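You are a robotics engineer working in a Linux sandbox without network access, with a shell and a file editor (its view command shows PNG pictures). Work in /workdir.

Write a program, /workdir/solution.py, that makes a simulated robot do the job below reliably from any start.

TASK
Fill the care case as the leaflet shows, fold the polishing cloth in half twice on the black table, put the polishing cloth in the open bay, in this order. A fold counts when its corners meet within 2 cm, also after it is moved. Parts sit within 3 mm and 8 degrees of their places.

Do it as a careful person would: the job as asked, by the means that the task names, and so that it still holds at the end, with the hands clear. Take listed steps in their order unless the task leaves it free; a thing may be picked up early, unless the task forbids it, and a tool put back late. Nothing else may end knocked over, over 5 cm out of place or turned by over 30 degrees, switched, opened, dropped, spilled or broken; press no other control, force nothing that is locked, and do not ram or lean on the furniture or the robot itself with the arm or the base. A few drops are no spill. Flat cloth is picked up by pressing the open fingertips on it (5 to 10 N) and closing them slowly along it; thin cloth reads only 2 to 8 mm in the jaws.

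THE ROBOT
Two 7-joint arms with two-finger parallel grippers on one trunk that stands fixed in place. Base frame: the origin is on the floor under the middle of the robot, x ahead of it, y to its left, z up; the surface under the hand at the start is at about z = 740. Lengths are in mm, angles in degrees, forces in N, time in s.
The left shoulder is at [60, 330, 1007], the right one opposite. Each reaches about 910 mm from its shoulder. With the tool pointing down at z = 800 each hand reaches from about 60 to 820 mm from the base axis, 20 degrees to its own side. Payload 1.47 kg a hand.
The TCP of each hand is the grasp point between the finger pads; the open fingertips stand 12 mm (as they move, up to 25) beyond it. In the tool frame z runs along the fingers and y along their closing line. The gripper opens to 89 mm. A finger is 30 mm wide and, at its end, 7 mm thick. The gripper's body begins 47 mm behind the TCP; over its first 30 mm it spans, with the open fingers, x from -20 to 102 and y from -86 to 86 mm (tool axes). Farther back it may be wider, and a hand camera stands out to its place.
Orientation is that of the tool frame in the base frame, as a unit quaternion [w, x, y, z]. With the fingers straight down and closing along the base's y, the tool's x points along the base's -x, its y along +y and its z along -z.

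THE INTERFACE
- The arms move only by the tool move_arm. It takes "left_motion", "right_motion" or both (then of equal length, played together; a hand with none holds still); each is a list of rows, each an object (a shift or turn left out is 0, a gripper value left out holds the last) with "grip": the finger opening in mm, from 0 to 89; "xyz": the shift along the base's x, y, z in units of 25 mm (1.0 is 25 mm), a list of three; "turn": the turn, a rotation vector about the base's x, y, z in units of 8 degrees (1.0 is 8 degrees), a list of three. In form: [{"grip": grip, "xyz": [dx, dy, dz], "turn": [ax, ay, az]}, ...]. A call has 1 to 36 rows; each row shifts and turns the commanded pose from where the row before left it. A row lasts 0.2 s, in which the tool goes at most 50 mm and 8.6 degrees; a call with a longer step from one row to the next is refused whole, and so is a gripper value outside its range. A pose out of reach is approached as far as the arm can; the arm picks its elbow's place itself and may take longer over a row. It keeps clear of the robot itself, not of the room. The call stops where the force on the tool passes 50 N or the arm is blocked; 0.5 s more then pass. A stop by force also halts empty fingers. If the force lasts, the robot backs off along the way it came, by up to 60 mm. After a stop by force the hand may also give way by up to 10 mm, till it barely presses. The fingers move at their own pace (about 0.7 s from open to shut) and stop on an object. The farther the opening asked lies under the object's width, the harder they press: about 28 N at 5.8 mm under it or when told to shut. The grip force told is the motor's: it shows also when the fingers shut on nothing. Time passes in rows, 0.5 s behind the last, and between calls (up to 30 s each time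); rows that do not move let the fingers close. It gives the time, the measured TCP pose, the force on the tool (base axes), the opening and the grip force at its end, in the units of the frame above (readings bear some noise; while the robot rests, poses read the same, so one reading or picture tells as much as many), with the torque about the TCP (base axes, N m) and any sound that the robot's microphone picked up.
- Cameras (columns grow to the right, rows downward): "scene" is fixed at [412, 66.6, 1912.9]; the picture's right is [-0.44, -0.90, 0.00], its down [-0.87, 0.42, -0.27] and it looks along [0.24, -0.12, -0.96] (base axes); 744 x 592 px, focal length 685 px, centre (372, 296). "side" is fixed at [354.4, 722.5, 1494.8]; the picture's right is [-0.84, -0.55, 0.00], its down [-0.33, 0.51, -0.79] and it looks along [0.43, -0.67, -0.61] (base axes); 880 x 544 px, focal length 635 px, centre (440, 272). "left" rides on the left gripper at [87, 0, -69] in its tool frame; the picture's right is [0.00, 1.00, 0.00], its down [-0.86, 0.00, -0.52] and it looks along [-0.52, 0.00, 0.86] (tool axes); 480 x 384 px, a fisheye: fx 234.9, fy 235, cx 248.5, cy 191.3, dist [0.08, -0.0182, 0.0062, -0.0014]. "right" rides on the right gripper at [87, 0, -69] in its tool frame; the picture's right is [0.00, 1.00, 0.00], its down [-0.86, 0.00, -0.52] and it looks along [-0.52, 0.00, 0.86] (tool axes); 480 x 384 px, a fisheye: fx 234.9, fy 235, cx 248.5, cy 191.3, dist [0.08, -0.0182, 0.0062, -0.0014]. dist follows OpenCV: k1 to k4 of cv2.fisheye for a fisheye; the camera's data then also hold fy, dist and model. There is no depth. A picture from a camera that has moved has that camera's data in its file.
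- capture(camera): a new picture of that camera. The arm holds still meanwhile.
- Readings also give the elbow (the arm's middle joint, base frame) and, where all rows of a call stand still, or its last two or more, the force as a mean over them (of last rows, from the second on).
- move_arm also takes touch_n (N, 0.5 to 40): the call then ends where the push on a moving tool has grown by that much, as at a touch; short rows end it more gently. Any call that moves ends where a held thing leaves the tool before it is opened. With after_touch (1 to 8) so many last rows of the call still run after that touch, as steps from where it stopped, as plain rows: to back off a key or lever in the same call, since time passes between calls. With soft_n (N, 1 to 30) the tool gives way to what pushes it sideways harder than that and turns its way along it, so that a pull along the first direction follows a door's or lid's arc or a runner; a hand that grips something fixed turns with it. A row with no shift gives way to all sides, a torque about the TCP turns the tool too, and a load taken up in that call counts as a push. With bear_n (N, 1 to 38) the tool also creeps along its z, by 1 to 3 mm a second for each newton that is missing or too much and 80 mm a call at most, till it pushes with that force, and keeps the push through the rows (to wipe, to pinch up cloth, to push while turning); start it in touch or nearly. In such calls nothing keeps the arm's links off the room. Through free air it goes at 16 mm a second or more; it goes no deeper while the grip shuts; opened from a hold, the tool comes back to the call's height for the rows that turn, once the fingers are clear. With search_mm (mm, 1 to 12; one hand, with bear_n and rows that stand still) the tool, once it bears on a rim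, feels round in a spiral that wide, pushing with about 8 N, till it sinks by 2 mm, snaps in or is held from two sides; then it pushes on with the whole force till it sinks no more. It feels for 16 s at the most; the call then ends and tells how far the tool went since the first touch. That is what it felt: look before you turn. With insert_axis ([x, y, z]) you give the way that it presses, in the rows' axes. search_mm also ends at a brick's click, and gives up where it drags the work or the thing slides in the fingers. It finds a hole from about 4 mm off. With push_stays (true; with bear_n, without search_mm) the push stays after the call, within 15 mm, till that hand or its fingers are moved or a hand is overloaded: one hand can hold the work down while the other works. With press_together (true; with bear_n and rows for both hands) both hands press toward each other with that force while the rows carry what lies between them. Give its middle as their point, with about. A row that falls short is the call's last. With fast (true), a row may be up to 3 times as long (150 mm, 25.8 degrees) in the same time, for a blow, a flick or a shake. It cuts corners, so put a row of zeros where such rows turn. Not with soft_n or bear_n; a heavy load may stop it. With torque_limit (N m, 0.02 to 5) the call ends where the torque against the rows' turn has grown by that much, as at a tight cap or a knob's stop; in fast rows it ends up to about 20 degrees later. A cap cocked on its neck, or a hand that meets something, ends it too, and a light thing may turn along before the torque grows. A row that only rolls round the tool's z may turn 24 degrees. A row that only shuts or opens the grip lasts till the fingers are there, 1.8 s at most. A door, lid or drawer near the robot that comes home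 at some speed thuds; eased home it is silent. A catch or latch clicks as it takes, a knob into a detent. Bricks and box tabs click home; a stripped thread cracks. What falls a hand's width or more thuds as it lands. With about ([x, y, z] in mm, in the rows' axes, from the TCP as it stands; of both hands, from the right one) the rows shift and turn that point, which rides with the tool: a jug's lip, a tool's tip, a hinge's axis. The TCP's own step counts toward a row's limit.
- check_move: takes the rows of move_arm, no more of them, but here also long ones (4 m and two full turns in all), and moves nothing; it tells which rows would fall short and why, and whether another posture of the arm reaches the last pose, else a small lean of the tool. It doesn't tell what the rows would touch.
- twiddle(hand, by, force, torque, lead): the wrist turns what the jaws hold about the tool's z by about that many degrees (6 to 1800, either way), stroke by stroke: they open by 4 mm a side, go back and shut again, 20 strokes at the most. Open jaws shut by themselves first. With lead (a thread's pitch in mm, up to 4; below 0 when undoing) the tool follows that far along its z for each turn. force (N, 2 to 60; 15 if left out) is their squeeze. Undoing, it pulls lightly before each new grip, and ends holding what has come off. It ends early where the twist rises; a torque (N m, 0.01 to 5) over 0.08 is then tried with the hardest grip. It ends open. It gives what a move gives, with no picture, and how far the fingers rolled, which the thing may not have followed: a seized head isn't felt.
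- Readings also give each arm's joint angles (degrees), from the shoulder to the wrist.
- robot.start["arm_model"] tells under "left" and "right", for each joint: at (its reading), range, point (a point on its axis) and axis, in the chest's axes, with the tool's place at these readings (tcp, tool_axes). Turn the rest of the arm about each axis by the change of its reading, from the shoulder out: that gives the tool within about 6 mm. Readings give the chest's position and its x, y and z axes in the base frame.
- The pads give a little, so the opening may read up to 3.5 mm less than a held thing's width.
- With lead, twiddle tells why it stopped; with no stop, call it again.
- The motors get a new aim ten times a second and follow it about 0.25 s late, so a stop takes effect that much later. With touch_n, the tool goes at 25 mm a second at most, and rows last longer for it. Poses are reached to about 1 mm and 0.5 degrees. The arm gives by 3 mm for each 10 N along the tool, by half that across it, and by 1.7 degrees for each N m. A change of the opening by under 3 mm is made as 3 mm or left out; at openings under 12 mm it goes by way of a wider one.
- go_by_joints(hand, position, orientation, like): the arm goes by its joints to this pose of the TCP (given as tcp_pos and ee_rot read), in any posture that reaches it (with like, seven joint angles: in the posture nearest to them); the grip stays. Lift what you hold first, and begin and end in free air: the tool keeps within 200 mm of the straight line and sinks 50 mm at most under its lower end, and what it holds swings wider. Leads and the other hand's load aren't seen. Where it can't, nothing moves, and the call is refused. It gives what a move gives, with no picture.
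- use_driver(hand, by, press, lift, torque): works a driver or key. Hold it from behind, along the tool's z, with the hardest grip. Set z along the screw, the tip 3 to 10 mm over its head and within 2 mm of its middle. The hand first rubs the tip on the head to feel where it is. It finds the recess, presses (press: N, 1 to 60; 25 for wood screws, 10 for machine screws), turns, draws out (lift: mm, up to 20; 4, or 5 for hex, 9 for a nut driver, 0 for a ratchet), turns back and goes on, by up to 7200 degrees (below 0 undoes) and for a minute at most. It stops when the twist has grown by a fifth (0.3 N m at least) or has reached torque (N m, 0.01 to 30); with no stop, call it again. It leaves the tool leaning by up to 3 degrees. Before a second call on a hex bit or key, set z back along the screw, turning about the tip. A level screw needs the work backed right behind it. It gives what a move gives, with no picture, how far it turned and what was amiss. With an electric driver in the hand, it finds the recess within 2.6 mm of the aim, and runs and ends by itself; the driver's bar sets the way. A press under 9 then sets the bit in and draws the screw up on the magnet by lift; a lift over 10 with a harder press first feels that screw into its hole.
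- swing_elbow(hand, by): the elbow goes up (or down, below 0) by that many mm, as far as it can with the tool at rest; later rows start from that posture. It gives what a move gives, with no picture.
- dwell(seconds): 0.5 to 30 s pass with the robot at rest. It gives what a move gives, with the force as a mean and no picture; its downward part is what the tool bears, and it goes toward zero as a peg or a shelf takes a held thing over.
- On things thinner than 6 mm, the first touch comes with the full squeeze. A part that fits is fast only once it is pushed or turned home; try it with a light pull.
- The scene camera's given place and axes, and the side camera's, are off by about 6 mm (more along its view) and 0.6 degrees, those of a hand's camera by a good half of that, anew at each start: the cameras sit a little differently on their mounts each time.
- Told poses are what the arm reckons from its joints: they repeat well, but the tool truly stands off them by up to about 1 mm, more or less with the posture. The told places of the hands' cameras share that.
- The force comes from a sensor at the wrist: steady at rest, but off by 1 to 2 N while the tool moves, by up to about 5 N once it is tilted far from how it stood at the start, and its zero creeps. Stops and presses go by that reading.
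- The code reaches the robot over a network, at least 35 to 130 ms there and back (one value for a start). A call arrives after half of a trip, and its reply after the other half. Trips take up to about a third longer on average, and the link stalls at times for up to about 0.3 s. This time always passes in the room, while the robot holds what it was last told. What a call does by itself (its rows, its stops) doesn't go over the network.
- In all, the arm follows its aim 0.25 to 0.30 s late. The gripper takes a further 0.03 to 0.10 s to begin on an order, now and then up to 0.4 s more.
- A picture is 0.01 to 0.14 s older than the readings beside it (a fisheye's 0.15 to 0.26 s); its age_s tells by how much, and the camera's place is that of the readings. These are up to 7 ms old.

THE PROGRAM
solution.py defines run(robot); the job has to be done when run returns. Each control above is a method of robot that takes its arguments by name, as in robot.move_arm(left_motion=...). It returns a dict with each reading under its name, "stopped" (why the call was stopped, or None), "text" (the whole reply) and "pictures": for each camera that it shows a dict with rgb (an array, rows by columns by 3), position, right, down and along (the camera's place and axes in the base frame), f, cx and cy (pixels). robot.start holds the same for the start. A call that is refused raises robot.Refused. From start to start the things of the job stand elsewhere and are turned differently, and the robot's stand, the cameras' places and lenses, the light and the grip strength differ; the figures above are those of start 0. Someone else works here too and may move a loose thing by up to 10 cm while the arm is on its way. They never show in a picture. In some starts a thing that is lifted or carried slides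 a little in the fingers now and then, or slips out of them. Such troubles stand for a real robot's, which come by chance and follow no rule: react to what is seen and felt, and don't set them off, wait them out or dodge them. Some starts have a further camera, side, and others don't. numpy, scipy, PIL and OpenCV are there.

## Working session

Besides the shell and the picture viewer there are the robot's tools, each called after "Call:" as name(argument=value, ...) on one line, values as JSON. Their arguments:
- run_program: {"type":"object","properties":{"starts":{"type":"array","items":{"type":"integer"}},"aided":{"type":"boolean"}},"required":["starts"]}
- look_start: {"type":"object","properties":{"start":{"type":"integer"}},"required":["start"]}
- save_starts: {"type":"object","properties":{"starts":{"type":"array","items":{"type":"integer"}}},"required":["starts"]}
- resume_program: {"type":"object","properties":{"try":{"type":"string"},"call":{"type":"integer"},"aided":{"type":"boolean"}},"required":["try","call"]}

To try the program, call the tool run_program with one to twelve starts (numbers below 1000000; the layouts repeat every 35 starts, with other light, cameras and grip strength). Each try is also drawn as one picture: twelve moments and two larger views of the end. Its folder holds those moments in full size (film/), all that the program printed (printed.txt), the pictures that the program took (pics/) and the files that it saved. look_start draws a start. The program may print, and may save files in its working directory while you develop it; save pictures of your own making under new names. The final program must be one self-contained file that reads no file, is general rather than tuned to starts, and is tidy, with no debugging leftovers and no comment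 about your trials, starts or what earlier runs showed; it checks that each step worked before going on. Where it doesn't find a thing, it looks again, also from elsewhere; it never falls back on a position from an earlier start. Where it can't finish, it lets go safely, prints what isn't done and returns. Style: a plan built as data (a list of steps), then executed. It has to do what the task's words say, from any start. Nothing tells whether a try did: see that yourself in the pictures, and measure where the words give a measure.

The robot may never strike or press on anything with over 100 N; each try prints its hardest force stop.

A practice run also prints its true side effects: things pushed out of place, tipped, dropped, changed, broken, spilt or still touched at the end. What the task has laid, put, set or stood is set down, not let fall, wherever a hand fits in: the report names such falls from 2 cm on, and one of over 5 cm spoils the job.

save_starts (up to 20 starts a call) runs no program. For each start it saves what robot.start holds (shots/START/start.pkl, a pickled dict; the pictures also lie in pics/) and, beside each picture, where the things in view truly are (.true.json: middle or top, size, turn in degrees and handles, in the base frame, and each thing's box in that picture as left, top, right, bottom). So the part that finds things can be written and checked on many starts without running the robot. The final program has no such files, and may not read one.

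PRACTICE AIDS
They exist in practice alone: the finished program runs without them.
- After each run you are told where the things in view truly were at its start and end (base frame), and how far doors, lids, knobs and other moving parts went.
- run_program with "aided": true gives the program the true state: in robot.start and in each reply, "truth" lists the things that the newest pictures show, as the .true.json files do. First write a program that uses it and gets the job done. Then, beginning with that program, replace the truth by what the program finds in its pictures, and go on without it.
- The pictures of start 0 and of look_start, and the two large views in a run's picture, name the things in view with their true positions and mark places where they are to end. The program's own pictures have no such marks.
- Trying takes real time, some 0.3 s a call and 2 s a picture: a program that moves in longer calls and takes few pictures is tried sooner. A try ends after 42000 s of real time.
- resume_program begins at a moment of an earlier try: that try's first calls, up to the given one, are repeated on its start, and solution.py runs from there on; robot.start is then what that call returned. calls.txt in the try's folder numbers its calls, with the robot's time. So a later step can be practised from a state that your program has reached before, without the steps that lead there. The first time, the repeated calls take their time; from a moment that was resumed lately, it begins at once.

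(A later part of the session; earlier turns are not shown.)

```bash
cd /workdir; cat src/e_parts.py
```

```text
# ---------------------------------------------------------------- the parts

STEEP_PITCHES = [0, 8, -8, 16, -16, 24, -24, 30, -30, 36, -36]
ALL_PITCHES = STEEP_PITCHES + [sign * pitch for pitch in (50, 60, 70, 90, 115, 150, 165, 180) for sign in (1, -1)]
LETTING_GO = 5.0


@dataclass(frozen=True)
class Grip:
    """A way to hold a part: the angle from its downward axis to the fingers, and whether by the ends of its length."""
    part: Part
    pitch: float
    by_ends: bool = False

    @property
    def from_above(self):
        return abs(self.pitch) < 45.0

    @property
    def width(self):
        if self.from_above and not self.by_ends:
            return 2.0 * next(band[3] for band in self.part.bands if band[1] > self.part.grip_height + 2.0)
        return 2.0 * self.part.half[0 if self.by_ends else 1]

    def poses(self, placement, yaw_near):
        """The hand's poses all round the part at which its closing line is about level."""
        part = self.part
        spins = np.arange(0.0, 360.0, 180.0 if part.long else 15.0) + 90.0 * self.by_ends
        spot = placement.to_room([0.0, 0.0, part.grip_height - part.height / 2 if self.from_above else 1.0])
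        depth = (0.0 if self.from_above else min(6.0, part.half[1] - 9.0)) - tip_length(self.width)
        for spin in spins:
            rot = placement.rot * Rotation.from_euler("xyz", [180.0, self.pitch, spin], degrees=True)
            _, closing, finger = rot.as_matrix().T
            if abs(closing[2]) < (0.45 if part.long else 0.2) and finger[2] < -0.3:
                yield Pose.of(spot + depth * finger, rot, yaw_near)


@dataclass(frozen=True)
class Stance:
    """A hand's pose at a part, how far its fingers open there, and how far it must stay above that pose."""
    cost: float
    pose: Pose
    gap: float
    short: float
    placement: Placement


@dataclass(frozen=True)
class Transfer:
    hand: str
    grip: Grip
    pick: Stance
    put: Stance
    into_case: bool


class Kit:
    """Finds the parts and brings them into their pockets."""

    def __init__(self, bench):
        self.bench, self.body = bench, bench.body
        self.places = {}
        self.doubts = []
        self.heap = np.zeros((0, 3))
        self.lost_at = None
        self.holding = None

    # -- looking

    def note(self, part, placement):
        self.places[part] = placement
        self.bench.things[part] = placement.to_room(part.skin)

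    def forget(self, part):
        self.places.pop(part, None)
        self.bench.things.pop(part, None)

    def scan(self, view, wanted=None):
        """Note the parts that a picture shows; the wanted one may also have fallen over."""
        bench, sight = self.bench, Sight(view)
        found = spot_parts(sight, bench.room, {p: (0.0, 90.0, 180.0) if p is wanted else (0.0,) for p in bench.missing},
                           {part: part.seated(bench.room.case) for part in bench.seated})
        for part, (likeness, placement) in list(found.items()):
            before = self.places.get(part)
            if any(p is part and norm(pos - placement.pos) < 30.0 for p, pos in self.doubts) and likeness < 0.6:
                del found[part]
            elif before is None or likeness > 0.65 or (view.shows(before.pos) and (part is wanted or likeness > 0.45)):
                self.note(part, placement)
        return sight, found

    def views_of_table(self):
        """Pictures from the scene camera and from the hands, first of where a part was lost."""
        body, room = self.body, self.bench.room
        spots = [(np.array([room.near + ahead, room.left - aside]), 400.0) for aside in range(210, 1200, 290)
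                 for ahead in (130.0, 340.0)]
        if self.lost_at is not None:
            spots = [(self.lost_at, 330.0)] + sorted(spots, key=lambda spot: norm(spot[0] - self.lost_at))
        for i, (xy, distance) in enumerate(spots):
            if i == (self.lost_at is not None):
                yield self.bench.overlook()
            hand = "left" if xy[1] > 0.0 else "right"
            pose = body.viewpoint(hand, at(xy, TABLE_Z), distance)
            if body.spans(hand, pose) and self.bench.clearance(pose, OPEN) > 10.0:
                body.park([OTHER[hand]])
                yield body.look_from(hand, pose)

    def take_stock(self):
        """Find the heap of cloth and the parts, before anything is carried past them."""
        for i, view in enumerate(itertools.islice(self.views_of_table(), 7)):
            self.scan(view)
            outline, _ = find_cloth(view, self.bench.room, TABLE_Z + 12.0, 3.0)
            if i == 0 and outline is not None:
                self.heap = heap_points(outline)
            if i >= 2 and len(self.places) == len(self.bench.missing):
                break

    def search(self, part):
        for view in self.views_of_table():
            self.scan(view, part)
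            if part in self.places:
                return
        self.doubts = []
        raise Trouble(f"the {part.name} is nowhere to be seen")

    def measure(self, hand, part, pose):
        """Look closely from a pose. Returns whether the part is there and now known well enough to be taken."""
        body, room, expected = self.body, self.bench.room, self.places[part]
        sight, found = self.scan(body.look_from(hand, pose), part)
        if part in found and norm(found[part][1].pos - expected.pos) > 45.0:
            return False
        likeness, placement = sharpen(sight, part, found[part][1] if part in found else expected)
        on_table = room.case.outside(placement.pos, CASE_HALF) > 10.0 and self.off_heap(placement.pos) > 5.0
        if not (on_table and placement.tilt < 1.0 and likeness > 0.5):
            out = body.outward(hand, placement.pos)
            aside = body.viewpoint(hand, placement.pos, 260.0, pose.yaw - np.copysign(110.0, pose.yaw - out))
            if self.bench.clearance(aside, OPEN) > 10.0:
                likeness, placement = triangulate([sight, Sight(body.look_from(hand, aside))], part, placement)
        if likeness < LEAST_LIKENESS:
            self.doubts.append((part, expected.pos))
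            self.lost_at = expected.pos[:2]
            self.forget(part)
            return False
        self.note(part, placement)
        return True

    def off_heap(self, xy):
        return np.linalg.norm(self.heap[:, :2] - xy[..., None, :2], axis=-1).min(-1, initial=999.0)

    # -- planning

    def stance(self, hand, grip, placement, taking):
        """The least awkward pose for taking or for leaving a part, or None."""
        body, bench, part = self.body, self.bench, grip.part
        out = body.outward(hand, placement.pos)
        support = bench.room.support(placement.pos[:2], part)
        sunk = support == FLOOR_Z and bench.room.case.to_local(placement.pos)[1] > DIVIDER_Y
        options = ([(24.0, 0.0, 0.0), (12.0, 0.0, 2.0), (6.0, 0.0, 4.0), (6.0, 5.0, 7.0)] if taking else
                   [(LETTING_GO, short, short / 3.0) for short in (0.0, 3.0, 6.0, 9.0)[:4 if sunk else 1]])
        found = []
        for pose in grip.poses(placement, out):
            if not (body.reaches(hand, pose) and body.spans(hand, pose.raised(50.0), 2.0)):
                continue
            for wider, short, cost in options:
                gap, low = min(grip.width + wider, OPEN), pose.raised(short)
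                room = min(bench.clearance(p, gap, [part]) for p in (low, low.raised(30.0)))
                if room > 1.2 and hand_points(low, grip.width)[:, 2].min() > (INSERT_Z if sunk else support) + 0.8:
                    cost += (norm(pose.lean) / 10.0 + abs(pose.yaw - out) / 70.0 + abs(pose.yaw - body.aim[hand].yaw) / 150.0
                             + max(5.0 - room, 0.0) / 1.5 + max(4.0 - hand_clearance(low, gap, self.heap), 0.0) / 3.0)
                    found.append(Stance(cost, pose, gap, short, placement))
                    break
        return min(found, key=lambda stance: stance.cost, default=None)

    def free_spots(self, hand, part, near):
        """Places on the bare table, with room all round, that this hand and the right one reach."""
        bench = self.bench
        places = Grid([bench.room.near + 250.0, 0.0], np.array([200.0, 600.0]), 20.0).xy.reshape(-1, 2)
        far = {h: np.linalg.norm(places - self.body.shoulder[h][:2], axis=1) for h in HANDS}
        places = places[bench.room.free(places, 45.0) & (far["right"] > 380.0) & (np.maximum(far["right"], far[hand]) < 675.0)]
        things = np.concatenate([self.heap] + [points[::4] for thing, points in bench.things.items() if thing is not part])
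        room = np.minimum(np.linalg.norm(places[:, None] - things[:, :2], axis=-1).min(1), bench.room.inside(places) + 10.0)
        order = np.argsort(np.linalg.norm(places - near[:2], axis=1) + 10.0 * np.maximum(55.0 + part.half[0] - room, 0.0))
        return places[order[room[order] > part.half[0] + 12.0]][:24:8]

    def grips(self, part, pitches):
        return [Grip(part, pitch, by_ends) for pitch in pitches for by_ends in (False, True)[:1 + bool(part.long)]]

    def best_transfer(self, hand, grips, placement, goals, into_case=False):
        """The least awkward way to take a part from a placement to the first possible one of these goals, or None."""
        best = (np.inf, None)
        for grip in grips:
            if placement.tilt < 5.0 and abs(grip.pitch) / 5.0 > best[0]:
                break
            pick = self.stance(hand, grip, placement, True)
            put = pick and next(filter(None, (self.stance(hand, grip, goal, False) for goal in goals)), None)
            if put and pick.cost + put.cost + 4.0 * grip.by_ends < best[0]:
                best = (pick.cost + put.cost + 4.0 * grip.by_ends, Transfer(hand, grip, pick, put, into_case))
        return best[1]

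    def plan(self, part):
        """A transfer into the pocket; failing that, one to a place that allows this, or to a place on its side."""
        now, seat = self.places[part], part.seated(self.bench.room.case)
        seating = [grip for grip in self.grips(part, STEEP_PITCHES) if self.stance("right", grip, seat, False)]
        if not seating:
            raise Trouble(f"the hand does not fit at the pocket of the {part.name}")
        transfer = self.best_transfer("right", seating, now, [seat], True)
        hands = sorted(HANDS, key=lambda hand: norm(now.pos - self.body.shoulder[hand]))
        for tilt, hand in itertools.product((0.0, 90.0) if now.tilt > 100.0 else (0.0,), hands):
            if transfer is None:
                goals = (part.resting(xy, TABLE_Z, self.body.outward("right", xy) + turn, tilt)
                         for xy in self.free_spots(hand, part, now.pos)
                         for turn in (range(0, 180, 45) if tilt or part.long else [0.0]))
                useful = (goal for goal in goals if tilt or any(self.stance("right", grip, goal, True) for grip in seating))
                transfer = self.best_transfer(hand, self.grips(part, ALL_PITCHES), now, list(itertools.islice(useful, 8)))
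        if transfer is None:
            raise Trouble(f"no hand can take the {part.name} where it is")
        return transfer

    # -- handling

    def is_seated(self, part):
        return part in self.bench.seated

    def advance(self, part):
        """Bring a part into its pocket, or to a place from which that can be done."""
        transfer = self.close_in(part)
        self.take(transfer)
        self.carry(transfer)
        if transfer.into_case:
            self.insert(transfer)
        else:
            self.set_down(transfer)

    def hover(self, transfer):
        pose = transfer.pick.pose
        top = self.bench.things[transfer.grip.part][:, 2].max()
        return self.body.lifted(transfer.hand, pose, max(top + 35.0, TABLE_Z + 80.0) - pose.tip(OPEN)[2])

    def close_in(self, part):
        """Bring a hand over the part and measure it from there."""
        body = self.body
        for _ in range(6):
            if part not in self.places:
                self.search(part)
            first = self.plan(part)
            hand, hover = first.hand, self.hover(first)
            if hand == "right" or not body.apart({"left": hover, "right": body.aim["right"]}):
                body.park([OTHER[hand]])
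            elif body.aim["right"].pos[1] > -150.0:
                body.park(["right"])
            self.bench.fly(hand, hover, OPEN)
            if self.measure(hand, part, hover):
                transfer = self.plan(part)
                if transfer.hand == hand:
                    return transfer
        raise Trouble(f"the {part.name} is not where it was seen")

    def take(self, transfer):
        body, hand, grip, pick = self.body, transfer.hand, transfer.grip, transfer.pick
        above = pick.pose.raised(self.bench.things[grip.part][:, 2].max() + 14.0 - pick.pose.tip(pick.gap)[2])
        self.bench.fly(hand, above, pick.gap)
        body.trim(hand, above)
        self.lost_at = pick.pose.pos[:2]
        self.forget(grip.part)
        if body.move({hand: pick.pose.raised(pick.short)}, speed=25.0, touch_n=6.0):
            raise Trouble(f"the hand met something on its way down to the {grip.part.name}")
        body.set_grip(hand, [grip.width - 6.0])
        if abs(body.gap(hand) - grip.width + 1.0) > 3.6:
            raise Trouble(f"the fingers closed without the {grip.part.name}")
        self.holding = transfer

    def carry(self, transfer):
        """Take the part to just above its goal, no higher than the things on the way ask for."""
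        body, bench, hand, pick = self.body, self.bench, transfer.hand, transfer.pick
        start, end = body.aim[hand], transfer.put.pose
        load = (pick.placement.to_room(transfer.grip.part.skin[::5]) - start.pos) @ start.axes
        things = KDTree(np.concatenate([self.heap, *bench.things.values()]))

        def risen(pose, floor):
            return pose.raised(floor - (pose.pos + load @ pose.axes.T)[:, 2].min())

        def clear(pose):
            return (things.query(pose.pos + load @ pose.axes.T)[0].min() > 18.0
                    and bench.clearance(pose, transfer.grip.width) > 3.0)

        shares = np.linspace(0.0, 1.0, 3 + int(max(norm(end.pos - start.pos) / 25.0, abs(end.yaw - start.yaw) / 12.0)))
        for bow in (0.0, 70.0, 140.0):
            way = [start.toward(end, s).shifted([-bow * np.sin(np.pi * s), 0.0, 0.0]) for s in shares]
            floors = np.array([next((z for z in (765.0, 800.0, 828.0, 866.0) if clear(risen(p, z))), np.inf) for p in way])
            if np.isfinite(floors[1:-1]).all():
                break
        floors = ndimage.maximum_filter1d(np.minimum(floors, 866.0), 3)
        floors = np.minimum(np.maximum.accumulate(floors), np.maximum.accumulate(floors[::-1])[::-1])
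        way = [body.lifted(hand, pose, risen(pose, floor).pos[2] - pose.pos[2]) for pose, floor in zip(way, floors)]
        body.move({hand: way[0]}, speed=100.0)
        body.move({hand: way[1:]}, speed=180.0, rest=1)

    def lower(self, hand, pose, above, short=0.0):
        """Lower the held part by touch. Returns how far above the pose the hand has stopped."""
        body = self.body
        body.move({hand: pose.raised(above)}, speed=80.0)
        body.trim(hand, pose.raised(above))
        body.move({hand: pose.raised(short or -5.0)}, speed=25.0, touch_n=4.0)
        return body.measured(hand).pos[2] - pose.pos[2]

    def release(self, transfer):
        body, hand = self.body, transfer.hand
        body.set_grip(hand, [min(transfer.grip.width + LETTING_GO + 8.0 * (not transfer.into_case), OPEN)])
        self.holding = None
        top = transfer.put.placement.to_room(transfer.grip.part.skin)[:, 2].max()
        body.move({hand: body.aim[hand].raised(top + 30.0 - body.aim[hand].tip()[2])}, speed=80.0)

    def set_down(self, transfer):
        self.lower(transfer.hand, transfer.put.pose, 20.0)
        self.release(transfer)
        self.note(transfer.grip.part, transfer.put.placement)

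    def insert(self, transfer):
        """Look at the case once more, lower the part into its pocket, and make sure that it is down."""
        body, bench, part, put = self.body, self.bench, transfer.grip.part, transfer.put
        if not bench.case_is_in_place(body.look("right")):
            self.put_aside()
            bench.find_case()
            return
        goal = part.seated(bench.room.case)
        pose = min(transfer.grip.poses(goal, put.pose.yaw), key=lambda p: abs(p.yaw - put.pose.yaw))
        pose = pose.raised(transfer.pick.short)
        high = self.lower("right", pose, INSERT_Z - FLOOR_Z + 16.0, max(put.short - transfer.pick.short, 0.0))
        for width in (4.0, 9.0):
            if high > max(put.short + 2.5, 2.0 * width - 6.0):
                body.feel_in("right", width, 10.0)
                high = body.measured("right").pos[2] - pose.pos[2]
        self.release(transfer)
        if abs(high) < 2.0 or self.pressed_home(part, pose):
            bench.seated.append(part)
            bench.note_case(bench.room.case)
        else:
            self.note(part, goal.nudged(np.array([0.0, 0.0, INSERT_Z - FLOOR_Z, 0.0, 0.0, 0.0])))

    def pressed_home(self, part, pose):
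        """Press on the part's top with shut fingers. Returns whether it is as low as a seated one."""
        body = self.body
        top = Pose.by_tip(at(self.bench.room.case.to_room(part.pocket), FLOOR_Z + part.height), pose.yaw, pose.lean)
        top = top.raised(min(15.0, part.half[1]) * np.sin(np.radians(norm(pose.lean))))
        body.move({"right": top.raised(26.0)}, speed=80.0, grip=0.0, rest=2)
        body.move({"right": top.raised(-7.0)}, speed=25.0, touch_n=8.0)
        high = body.measured("right").pos[2] - top.pos[2]
        body.move({"right": top.raised(30.0)}, speed=80.0)
        return abs(high) < 3.5

    def put_aside(self):
        """Stand the held part on a free spot of the table."""
        transfer = self.holding
        hand, grip, part = transfer.hand, transfer.grip, transfer.grip.part
        here = self.body.aim[hand]
        goals = [part.resting(xy, TABLE_Z, bearing(transfer.put.placement.rot.apply([1.0, 0.0, 0.0])),
                              transfer.put.placement.tilt) for xy in self.free_spots(hand, part, transfer.pick.pose.pos)]
        put = next(filter(None, (self.stance(hand, grip, goal, False) for goal in goals)), transfer.pick)
        transfer = replace(transfer, put=put, into_case=False)
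        height = CLEAR_Z + 60.0
        self.body.move({hand: [self.body.lifted(hand, p, height - p.tip()[2]) for p in (here, put.pose)]}, speed=180.0)
        self.set_down(transfer)

    def let_go(self):
        """After a trouble: set down a part that is still held, or note where it got lost, and lift the hands."""
        body, transfer = self.body, self.holding
        if transfer and abs(body.gap(transfer.hand) - transfer.grip.width + 1.0) < 3.6 and not body.slipped:
            self.put_aside()
        elif transfer:
            self.lost_at, self.doubts = body.aim[transfer.hand].pos[:2], []
        self.holding = None
        for hand in HANDS:
            if body.aim[hand].tip()[2] < CLEAR_Z - 1.0:
                body.set_grip(hand, [min(body.gap(hand) + 12.0, OPEN)])
                body.rise([hand], CLEAR_Z)
```

```bash
cd /workdir; cat src/c_sight.py src/d_bench.py src/g_plan.py
```

```text
# ---------------------------------------------------------------- seeing the room

TABLE_Z, FLOOR_Z, INSERT_Z, RIM_Z = 740.0, 748.0, 766.0, 780.0
CASE_HALF = np.array([108.0, 166.0])
CASE_WALL, DIVIDER_Y, BAY_Y, POCKET_PLAY = 8.0, 40.0, -61.0, 0.6
LEAFLET_HALF, LEAFLET_HEIGHT, LEAFLET_DEPTH = 220.0, 265.0, 195.0


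@dataclass(frozen=True)
class Frame:
    """A place on the table and the bearing of its own x axis."""
    xy: np.ndarray
    yaw: float

    @property
    def axes(self):
        return np.array([heading(self.yaw), heading(self.yaw + 90.0)])

    def to_room(self, local):
        local = np.asarray(local, float)
        return np.concatenate([self.xy + local[..., :2] @ self.axes, local[..., 2:]], -1)

    def to_local(self, points):
        points = np.asarray(points, float)
        return np.concatenate([(points[..., :2] - self.xy) @ self.axes.T, points[..., 2:]], -1)

    def outside(self, points, half):
        """How far points lie outside a rectangle about this frame; below zero inside it."""
        beyond = np.abs(self.to_local(points)[..., :2]) - half
        return np.linalg.norm(np.maximum(beyond, 0.0), axis=-1) + np.minimum(beyond.max(-1), 0.0)


@dataclass
class Room:
    """The table's edges, the foot line of the standing leaflet, and the case."""
    near: float
    right: float
    left: float
    leaflet: Frame = None
    case: Frame = None

    def inside(self, xy):
        """How far points are from the nearest of the table's near and side edges."""
        return np.minimum(xy[..., 0] - self.near, np.minimum(xy[..., 1] - self.right, self.left - xy[..., 1]))

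    def off_leaflet(self, points):
        """How far points are from the leaflet, whose face leans back from its foot."""
        if self.leaflet is None:
            return np.full(points.shape[:-1], 999.0)
        deep, side, z = np.moveaxis(self.leaflet.to_local(points), -1, 0)
        front = (z - TABLE_Z) * LEAFLET_DEPTH / 2 / LEAFLET_HEIGHT - deep
        return np.max([front, np.abs(side) - LEAFLET_HALF, z - TABLE_Z - LEAFLET_HEIGHT], 0)

    def free(self, xy, margin=0.0):
        """Where the bare table top is."""
        return ((self.inside(xy) > margin) & (self.case.outside(xy, CASE_HALF) > margin)
                & (self.off_leaflet(at(xy, TABLE_Z)) > margin))

    def support(self, xy, part):
        """The height of what a part at this place rests on."""
        local = self.case.to_local(xy)
        if self.case.outside(xy, CASE_HALF) > 0.0:
            return TABLE_Z
        return FLOOR_Z if local[1] < DIVIDER_Y or norm(local - part.pocket) < 4.0 else INSERT_Z


def tinted(view):
    """The picture in multiples of the table's colour, which takes out the light and the camera's cast."""
    colours = view.sample(at(Grid([620.0, 0.0], np.array([300.0, 640.0]), 8.0).xy, TABLE_Z)).reshape(-1, 3)
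    dull = (colours[:, 1] > 20) & (colours[:, 1] < 110) & (colours[:, 0] < 1.3 * colours[:, 1])
    table = np.median(colours[dull], 0) if dull.sum() > 50 else [54.0, 49.0, 42.0]
    return (view.rgb / table).astype(np.float32)


def colour_masks(colours):
    red, green, blue = np.moveaxis(cv2.GaussianBlur(colours, (0, 0), 0.8) + 0.02, -1, 0)
    ruddy, warm = red / green, green / blue
    return {"table": (green > 0.45) & (green < 1.6) & (ruddy < 1.15) & (warm < 1.2),
            "paper": (green > 1.7) & (ruddy < 1.18) & (warm < 1.3),
            "wood": (green > 0.8) & (ruddy > 1.18) & (ruddy < 1.56) & (warm > 1.3),
            "insert": (red > 0.6) & (ruddy > 1.5) & (warm < 1.35),
            "cloth": (red > 1.0) & (ruddy > 1.56) & (warm > 1.45)}


def disc(radius):
    return cv2.getStructuringElement(cv2.MORPH_ELLIPSE, (2 * int(radius) + 1,) * 2)


def outlines(mask, grid, close=0.0, trim=0.0):
    """The outer outlines of a mask's patches in the room, counterclockwise and largest first."""
    mask = cv2.morphologyEx(mask.astype(np.uint8), cv2.MORPH_CLOSE, disc(close / grid.cell))
    mask = cv2.morphologyEx(mask, cv2.MORPH_OPEN, disc(trim / grid.cell))
    found = cv2.findContours(mask, cv2.RETR_EXTERNAL, cv2.CHAIN_APPROX_NONE)[0]
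    return [grid.place(c[:, 0]) for c in sorted(found, key=cv2.contourArea, reverse=True)]


def area(outline):
    return cv2.contourArea(outline.astype(np.float32))


def box_around(outline):
    """The smallest rectangle around an outline, as a frame and its half sizes."""
    centre, size, yaw = cv2.minAreaRect(outline.astype(np.float32))
    return Frame(np.array(centre), yaw), np.array(size) / 2


def find_room(view):
    """The table and the leaflet, as seen by a camera that overlooks them."""
    grid = Grid([600.0, 0.0], np.array([520.0, 840.0]), 4.0)
    masks = colour_masks(view.sample(at(grid.xy, TABLE_Z), tinted(view)))
    steps = (masks["table"][:-4] & masks["wood"][4:]).sum(1) * (grid.xy[2:-2, 0, 0] < 560.0)
    near = grid.xy[np.argmax(ndimage.uniform_filter1d(steps, 3)) + 2, 0, 0]
    tops = outlines(masks["table"] & (grid.xy[..., 0] > near), grid, close=8.0, trim=12.0)
    if steps.max() * grid.cell < 300.0 or not tops:
        raise Trouble("the table's edge is not in view")
    sides = np.concatenate([top[:, 1] for top in tops if area(top) >= 0.1 * area(tops[0])])
    return Room(near, sides.min(), sides.max(), find_leaflet(masks["paper"], grid, near))


def find_leaflet(paper, grid, near):
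    """The middle of the line at which the leaflet's paper rises from the table, or None."""
    paper = cv2.morphologyEx(cv2.morphologyEx(paper.astype(np.uint8), cv2.MORPH_CLOSE, disc(2)), cv2.MORPH_OPEN, disc(6))
    starts = grid.xy[:-1][(paper[:-1] > paper[1:])]
    starts = starts[(starts[:, 0] > near + 300.0) & (starts[:, 0] < near + 620.0)]
    lines = [(yaw, starts[np.abs((starts - start) @ heading(yaw)) < 6.0]) for yaw in range(-24, 25) for start in starts[::8]]
    yaw, foot = max(lines, key=lambda line: len(line[1]), default=(0.0, []))
    if len(foot) * grid.cell < 200.0:
        return None
    middle = np.median(foot, 0)
    foot = foot[np.linalg.norm(foot - middle, axis=1) < 1.2 * LEAFLET_HALF]
    return Frame((foot[np.argmin(foot[:, 1])] + foot[np.argmax(foot[:, 1])]) / 2, float(yaw))


def find_case(view, room):
    """Roughly where the case is; its y axis points from the open bay to the red insert."""
    grid = Grid([room.near + 330.0, 0.0], np.array([330.0, 800.0]), 3.0)
    masks = colour_masks(view.sample(at(grid.xy, RIM_Z), tinted(view)))
    on_table = (room.inside(grid.xy) > 20.0) & (room.off_leaflet(at(grid.xy, TABLE_Z)) > -20.0)
    for outline in outlines((masks["wood"] | masks["insert"]) & on_table, grid, close=6.0, trim=9.0)[:3]:
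        frame, half = box_around(outline)
        frame = Frame(frame.xy, frame.yaw + 90.0 * (half[0] > half[1]))
        insert = frame.to_local(grid.xy[masks["insert"] & (frame.outside(grid.xy, CASE_HALF) < 0.0)])
        if np.abs(np.sort(half) - CASE_HALF).max() < 16.0 and len(insert) > 300:
            return Frame(frame.xy, wrap(frame.yaw + 180.0 * (np.median(insert[:, 1]) < 0.0)))
    return None


def edge_pixels(view, image, points, normals, reach):
    """Along each normal, the pixel where the image rises most steeply, and how steeply."""
    offsets = np.linspace(-1.3 * reach, 1.3 * reach, 41)
    probes = points[:, None] + normals[:, None] * offsets[:, None]
    slopes = ndimage.gaussian_filter1d(view.sample(probes, image), 0.5 / (offsets[1] - offsets[0]) + 0.5, order=1)
    best = np.argmax(slopes[:, 4:-4], 1) + 4
    rows = np.arange(len(points))
    return view.project(probes[rows, best]), slopes[rows, best] / (offsets[1] - offsets[0])


def case_edges(parts):
    """Points on the edges of the rim and of these parts' pockets, with normals toward the wood or the insert."""
    ways = [heading(a) for a in range(0, 360, 90)]
    edges = []

    def straight(centre, half, z, inward, kind):
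        for way in ways:
            for share in np.linspace(-0.85, 0.85, 12):
                xy = centre + half * (way + share * across(way))
                edges.append([*xy, z, *(-way if inward else way), 0.0, kind])

    inner = CASE_HALF - CASE_WALL
    low = DIVIDER_Y + CASE_WALL / 2
    straight(np.zeros(2), CASE_HALF - 0.4, RIM_Z, True, 0)
    straight(np.array([0.0, (inner[1] + low) / 2]), np.array([inner[0], (inner[1] - low) / 2]) - 0.2, RIM_Z, False, 0)
    for part in parts:
        half = part.half + POCKET_PLAY
        if part.long:
            straight(part.pocket, half, INSERT_Z, False, 1)
        else:
            edges += [[*(part.pocket + half * heading(a)), INSERT_Z, *heading(a), 0.0, 1] for a in range(0, 360, 15)]
    edges = np.array(edges)
    return edges[:, :3], edges[:, 3:6], edges[:, 6] > 0


def slide_to_insert(view, case):
    """The case's frame, shifted to where its red insert shows in a near picture."""
    grid = Grid([0.0, 100.0], np.array([170.0, 130.0]), 2.0)
    red = colour_masks(view.sample(case.to_room(at(grid.xy, INSERT_Z + 6.0)), tinted(view)))["insert"]
    cover = cv2.boxFilter(red.astype(np.float32), -1, (57, 99), borderType=cv2.BORDER_CONSTANT)
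    best = grid.xy[cover >= 0.99 * cover.max()].mean(0)
    return Frame(case.to_room(best - [0.0, 101.0]), case.yaw)


def fit_case(views, case, missing, calibrate=False):
    """Fit the case's edges in hand pictures. Returns its frame, the camera's true mounting and the share seen."""
    points, normals, on_insert = case_edges(missing)
    pictures = [tinted(view) for view in views]
    looseness = np.array([3.0] * 3 + [0.35] * 3) * (1.0 if calibrate else 1e-3)

    def placed(state):
        frame = Frame(state[:2], state[2])
        return frame.to_room(points), at(normals[:, :2] @ frame.axes, 0.0)

    def misses(state, seen, spread):
        spots, ways = placed(state)
        off = np.concatenate([((view.remounted(state[3:]).on_level(pixels, spots[:, 2:]) - spots) * ways).sum(1)[clear]
                              for view, (pixels, clear) in zip(views, seen)])
        return np.concatenate([np.arctan(off / spread / 2.0) * 2.0 * spread, state[3:] / looseness])

    state = np.concatenate([case.xy, [case.yaw], np.zeros(6)])
    for reach in (10.0, 7.0, 4.0, 2.0, 2.0):
        seen = []
        for view, colours in zip(views, pictures):
            wood, red = (edge_pixels(view.remounted(state[3:]), image, *placed(state), reach)
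                         for image in (colours[..., 1].copy(), colours[..., 0] - colours[..., 1]))
            seen.append((np.where(on_insert[:, None], red[0], wood[0]), np.where(on_insert, red[1] > 0.04, wood[1] > 0.1)))
        fit = least_squares(misses, state, args=(seen, reach / 5.0))
        state = fit.x
    return Frame(state[:2], state[2]), state[3:], np.sum(np.abs(fit.fun[:-6]) < 0.6) / len(points) / len(views)


def find_cloth(view, room, level=TABLE_Z + 3.0, cell=1.0):
    """The outline of the cloth, and whether all of it is in the picture."""
    grid = Grid([room.near + 300.0, (room.left + room.right) / 2], np.array([340.0, 660.0]), cell)
    colours = view.sample(at(grid.xy, level), tinted(view))
    on_table = room.inside(grid.xy) > 4.0
    patches = outlines(colour_masks(colours)["cloth"] & on_table, grid, close=3.0, trim=2.0)
    if not patches or area(patches[0]) < 4000.0:
        return None, False
    surely = np.zeros(grid.shape, np.uint8)
    cv2.fillPoly(surely, [np.round(grid.pixel(patches[0])).astype(np.int32)], 1)
    redness = colours[..., 0] - colours[..., 2]
    reach = disc(3.0 / cell + 1)
    fringe = (cv2.dilate(surely, reach) > 0) & (redness > np.maximum(0.5 * cv2.dilate(redness, reach), 0.4))
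    outline = outlines(fringe | (cv2.erode(surely, reach) > 0), grid, close=2.0)[0]
    return outline, bool(view.shows(at(outline, level)).all())


@dataclass(frozen=True)
class Corner:
    """A point of the cloth's outline, the way it points, and how much it looks like one of the cloth's own corners."""
    xy: np.ndarray
    out: np.ndarray
    score: float
    along: int


def evenly(outline):
    """The outline, smoothed, with a point on each millimetre."""
    ring = ndimage.gaussian_filter1d(outline, 1.5, axis=0, mode="wrap")
    ring = np.vstack([ring, ring[:1]])
    gone = np.concatenate([[0.0], np.cumsum(np.linalg.norm(np.diff(ring, axis=0), axis=1))])
    return np.stack([np.interp(np.arange(gone[-1]), gone, ring[:, k]) for k in (0, 1)], -1)


def fitted_line(points):
    middle = points.mean(0)
    way = np.linalg.svd(points - middle, full_matrices=False)[2][0]
    return middle, way * np.sign(way @ (points[-1] - points[0]))


def cloth_corners(view, outline):
    """The outline's points; an own corner is square and sharp, has straight edges and lies in one even layer."""
    ring = evenly(outline)
    shade = np.log(cv2.GaussianBlur(tinted(view)[..., :2].sum(-1), (0, 0), 0.7) + 0.1)
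    back, on = ring - np.roll(ring, 14, 0), np.roll(ring, -14, 0) - ring
    bend = np.degrees(np.arctan2(back[:, 0] * on[:, 1] - back[:, 1] * on[:, 0], (back * on).sum(1)))
    corners = []
    for i in np.flatnonzero((bend == ndimage.maximum_filter1d(bend, 25, mode="wrap")) & (bend > 30.0)):
        sides = [np.take(ring, i + way * np.arange(5, 330), 0, mode="wrap") for way in (-1, 1)]
        lines = [fitted_line(side[:26]) for side in sides]
        angle = np.degrees(np.arccos(np.clip(lines[0][1] @ lines[1][1], -1.0, 1.0)))
        if not 20.0 < angle < 150.0:
            continue
        strays = [np.abs((side - p) @ across(way)) > 2.0 + 0.08 * np.arange(len(side)) for side, (p, way) in zip(sides, lines)]
        runs = tuple(5.0 + np.argmax(np.append(stray, True)) for stray in strays)
        tip = np.linalg.solve([across(way) for _, way in lines], [p @ across(way) for p, way in lines])
        wedge = tip + np.stack(np.meshgrid(*[np.arange(5.0, 50.0, 2.0)] * 2), -1) @ np.array([way for _, way in lines])
        within = np.add.outer(*[np.arange(5.0, 50.0, 2.0)] * 2) < 62.0
        shades = view.sample(at(wedge, TABLE_Z + 3.0), shade)[within]
        blunt, uneven = norm(tip - ring[i]), np.subtract(*np.percentile(shades, [97, 3]))
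        score = (max(np.exp(-((angle - 90.0) / 25.0) ** 2), 0.35 * (angle < 90.0)) * np.prod(np.minimum(runs, 80.0) / 80.0) ** 0.6
                 * np.exp(-max(blunt - 3.5, 0.0) / 4.0) * np.exp(-max(uneven - 0.1, 0.0) / 0.35))
        corners.append(Corner(ring[i] + unit(tip - ring[i]) * min(blunt, 2.0), -unit(lines[0][1] + lines[1][1]), score, i))
    return sorted((c for c in corners if view.shows(at(c.xy, TABLE_Z))), key=lambda corner: -corner.score)


# ---------------------------------------------------------------- the work place

INSERT_MIDDLE = np.array([0.0, 100.0, INSERT_Z])
CLEAR_Z = 865.0


def rim_points(case):
    """Points along the upper edges of the case's walls and of the divider."""
    edges = [np.linspace([-CASE_HALF[0], y], [CASE_HALF[0], y], 50) for y in DIVIDER_Y + np.array([-0.5, 0.5]) * CASE_WALL]
    for half in (CASE_HALF, CASE_HALF - CASE_WALL):
        corners = half * [[1, 1], [-1, 1], [-1, -1], [1, -1], [1, 1]]
        edges += [np.linspace(a, b, 70) for a, b in itertools.pairwise(corners)]
    return case.to_room(at(np.concatenate(edges), RIM_Z))


def heap_points(outline):
    """Points over a heap of cloth with this outline, which rises toward its middle."""
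    grid = Grid(box_around(outline)[0].xy, 320.0, 10.0)
    inside = cv2.fillPoly(np.zeros(grid.shape, np.uint8), [np.round(grid.pixel(outline)).astype(np.int32)], 1)
    depth = cv2.distanceTransform(inside, cv2.DIST_L2, 3) * grid.cell
    return at(grid.xy, TABLE_Z + np.minimum(1.3 * depth, 58.0))[inside > 0]


class Bench:
    """The robot at the table: what it knows of the room, and ways for the hands that keep clear of it."""

    def __init__(self, robot):
        self.body = Body(robot)
        self.room = None
        self.things = {}
        self.seated = []
        self.scene_error = np.zeros(3)

    @property
    def missing(self):
        return [part for part in PARTS if part not in self.seated]

    def overlook(self):
        self.body.park()
        view = self.body.look("scene")
        view.pos -= self.scene_error
        return view

    def find_case(self):
        """Find the case, and with it how the right hand's camera truly sits on its mount."""
        body = self.body
        view = self.overlook()
        room = find_room(view)
        room.case = rough = find_case(view, room)
        if rough is None:
            raise Trouble("the case is not in view")
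        body.mount["right"] = np.zeros(6)
        target = rough.to_room(INSERT_MIDDLE)
        views = [body.look_from("right", body.viewpoint("right", target, 270.0))]
        near = slide_to_insert(views[0], rough)
        target = near.to_room(INSERT_MIDDLE)
        for turn, distance in ((100.0, 240.0), (0.0, 215.0), (-100.0, 240.0)):
            views.append(body.look_from("right", body.viewpoint("right", target, distance,
                                                                body.outward("right", target) + turn)))
        case, mount, seen = fit_case(views, near, self.missing, calibrate=True)
        if seen < 0.35:
            raise Trouble("the case's edges do not fit its pictures")
        shift = case.xy - rough.xy
        room.near += shift[0]
        room.leaflet = room.leaflet and Frame(room.leaflet.xy + shift, room.leaflet.yaw)
        self.scene_error -= at(shift, 0.0)
        body.mount["right"], self.room = mount, room
        self.note_case(case)

    def note_case(self, case):
        self.room.case, self.things["case"] = case, rim_points(case)
        for part in self.seated:
            self.things[part] = part.seated(case).to_room(part.skin)

    def case_is_in_place(self, view):
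        """Fit the case in a picture of the right hand's; false if it is no longer about where it was."""
        case, _, seen = fit_case([view], self.room.case, self.missing)
        if seen > 0.25:
            self.note_case(case)
        return seen > 0.25

    def clearance(self, pose, gap, but=()):
        """How near a hand at this pose comes to the leaflet or to any thing on the table."""
        points = np.concatenate([p for name, p in self.things.items() if name not in but])
        return min(hand_clearance(pose, gap, points), self.room.off_leaflet(hand_points(pose, gap)).min() - 15.0)

    def stances(self, hand, tip, yaws, gap, most_lean=30):
        """The poses that set both fingertips down about a place, the least awkward first.

        The hand leans only about its closing line, so that both fingers stay equally low.
        """
        out = self.body.outward(hand, tip)
        choices = sorted((rank * 4.0 + abs(lean) + abs(wrap(yaw - out)) / 40.0, out + wrap(yaw - out), lean)
                         for rank, yaw in yaws for lean in range(-most_lean, most_lean + 1, 3))
        for _, yaw, lean in choices:
            pose = Pose.by_tip(tip, yaw, lean * heading(yaw), gap).raised(15.0 * np.sin(np.radians(abs(lean))))
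            if (self.body.reaches(hand, pose) and self.body.spans(hand, pose.raised(25.0))
                    and self.clearance(pose, gap) > 3.0):
                yield pose

    def is_clear(self, way, gap):
        return all(self.clearance(a.toward(b, share), gap) > 8.0 for a, b in itertools.pairwise(way)
                   for share in np.linspace(0.05, 0.95, 16))

    def fly(self, hand, pose, gap):
        """Take an empty hand to a pose above the things; by way of a safe height unless it is close by."""
        body = self.body
        here = body.aim[hand]
        way = [pose]
        if norm(here.pos[:2] - pose.pos[:2]) > 60.0 or not self.is_clear([here, pose], OPEN):
            start, end = (body.lifted(hand, p, max(CLEAR_Z - p.tip()[2], 0.0)) for p in (here, pose))
            ways = [[start, start.toward(end, 0.5).shifted([-bow, 0.0, 0.0]), end] for bow in (0.0, 70.0, 140.0)]
            way = next((w for w in ways if self.is_clear(w, OPEN)), ways[0]) + way
        body.move({hand: way}, grip=gap)

    def approach(self, poses, gap, height=CLEAR_Z):
        """Bring the hands over these poses at a safe height, then straight down to just above them."""
        body = self.body
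        body.rise(poses, height)
        body.move({h: [body.lifted(h, p, height - p.tip()[2]), p.raised(25.0)] for h, p in poses.items()}, grip=gap)
        body.move({h: p.raised(4.0) for h, p in poses.items()}, speed=80.0)
        for hand, pose in poses.items():
            body.trim(hand, pose.raised(4.0), 1.5)


# ---------------------------------------------------------------- the plan

@dataclass(frozen=True)
class Step:
    """Work is done until the check holds, so many times at most. Failing that, the plan goes back to an earlier step."""
    name: str
    work: callable
    check: callable
    tries: int
    let_go: callable
    back_to: str = None


def make_plan(robot):
    bench = Bench(robot)
    kit, cloth = Kit(bench), Cloth(bench)
    return bench, [
        Step("find the case", bench.find_case, lambda: bench.room is not None, 3, kit.let_go),
        Step("find the parts", kit.take_stock, lambda: bool(kit.places), 2, kit.let_go),
        *(Step(f"seat the {part.name}", partial(kit.advance, part), partial(kit.is_seated, part), 12, kit.let_go)
          for part in PARTS)]


def attempt(action, step):
    """The action's result; after a trouble the hands let go, and the result is false."""
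    try:
        return action()
    except Trouble as trouble:
        print(f"{step.name}: {trouble}")
    for _ in range(2):
        try:
            step.let_go()
            break
        except Trouble as trouble:
            print(f"{step.name}, letting go: {trouble}")
    return False


def carry_out(step):
    for _ in range(step.tries):
        if attempt(step.check, step):
            return True
        attempt(step.work, step)
    return attempt(step.check, step)


def execute(plan, returns=3):
    """Carry out the steps in their order. Returns those that are not done."""
    names, i = [step.name for step in plan], 0
    while i < len(plan):
        if carry_out(plan[i]):
            i += 1
        elif plan[i].back_to and returns:
            i, returns = names.index(plan[i].back_to), returns - 1
        else:
            break
    return names[i:]


def run(robot):
    bench, plan = make_plan(robot)
    left_over = execute(plan)
    bench.body.park()
    print("Not done: " + "; ".join(left_over) if left_over else "All done.")
```

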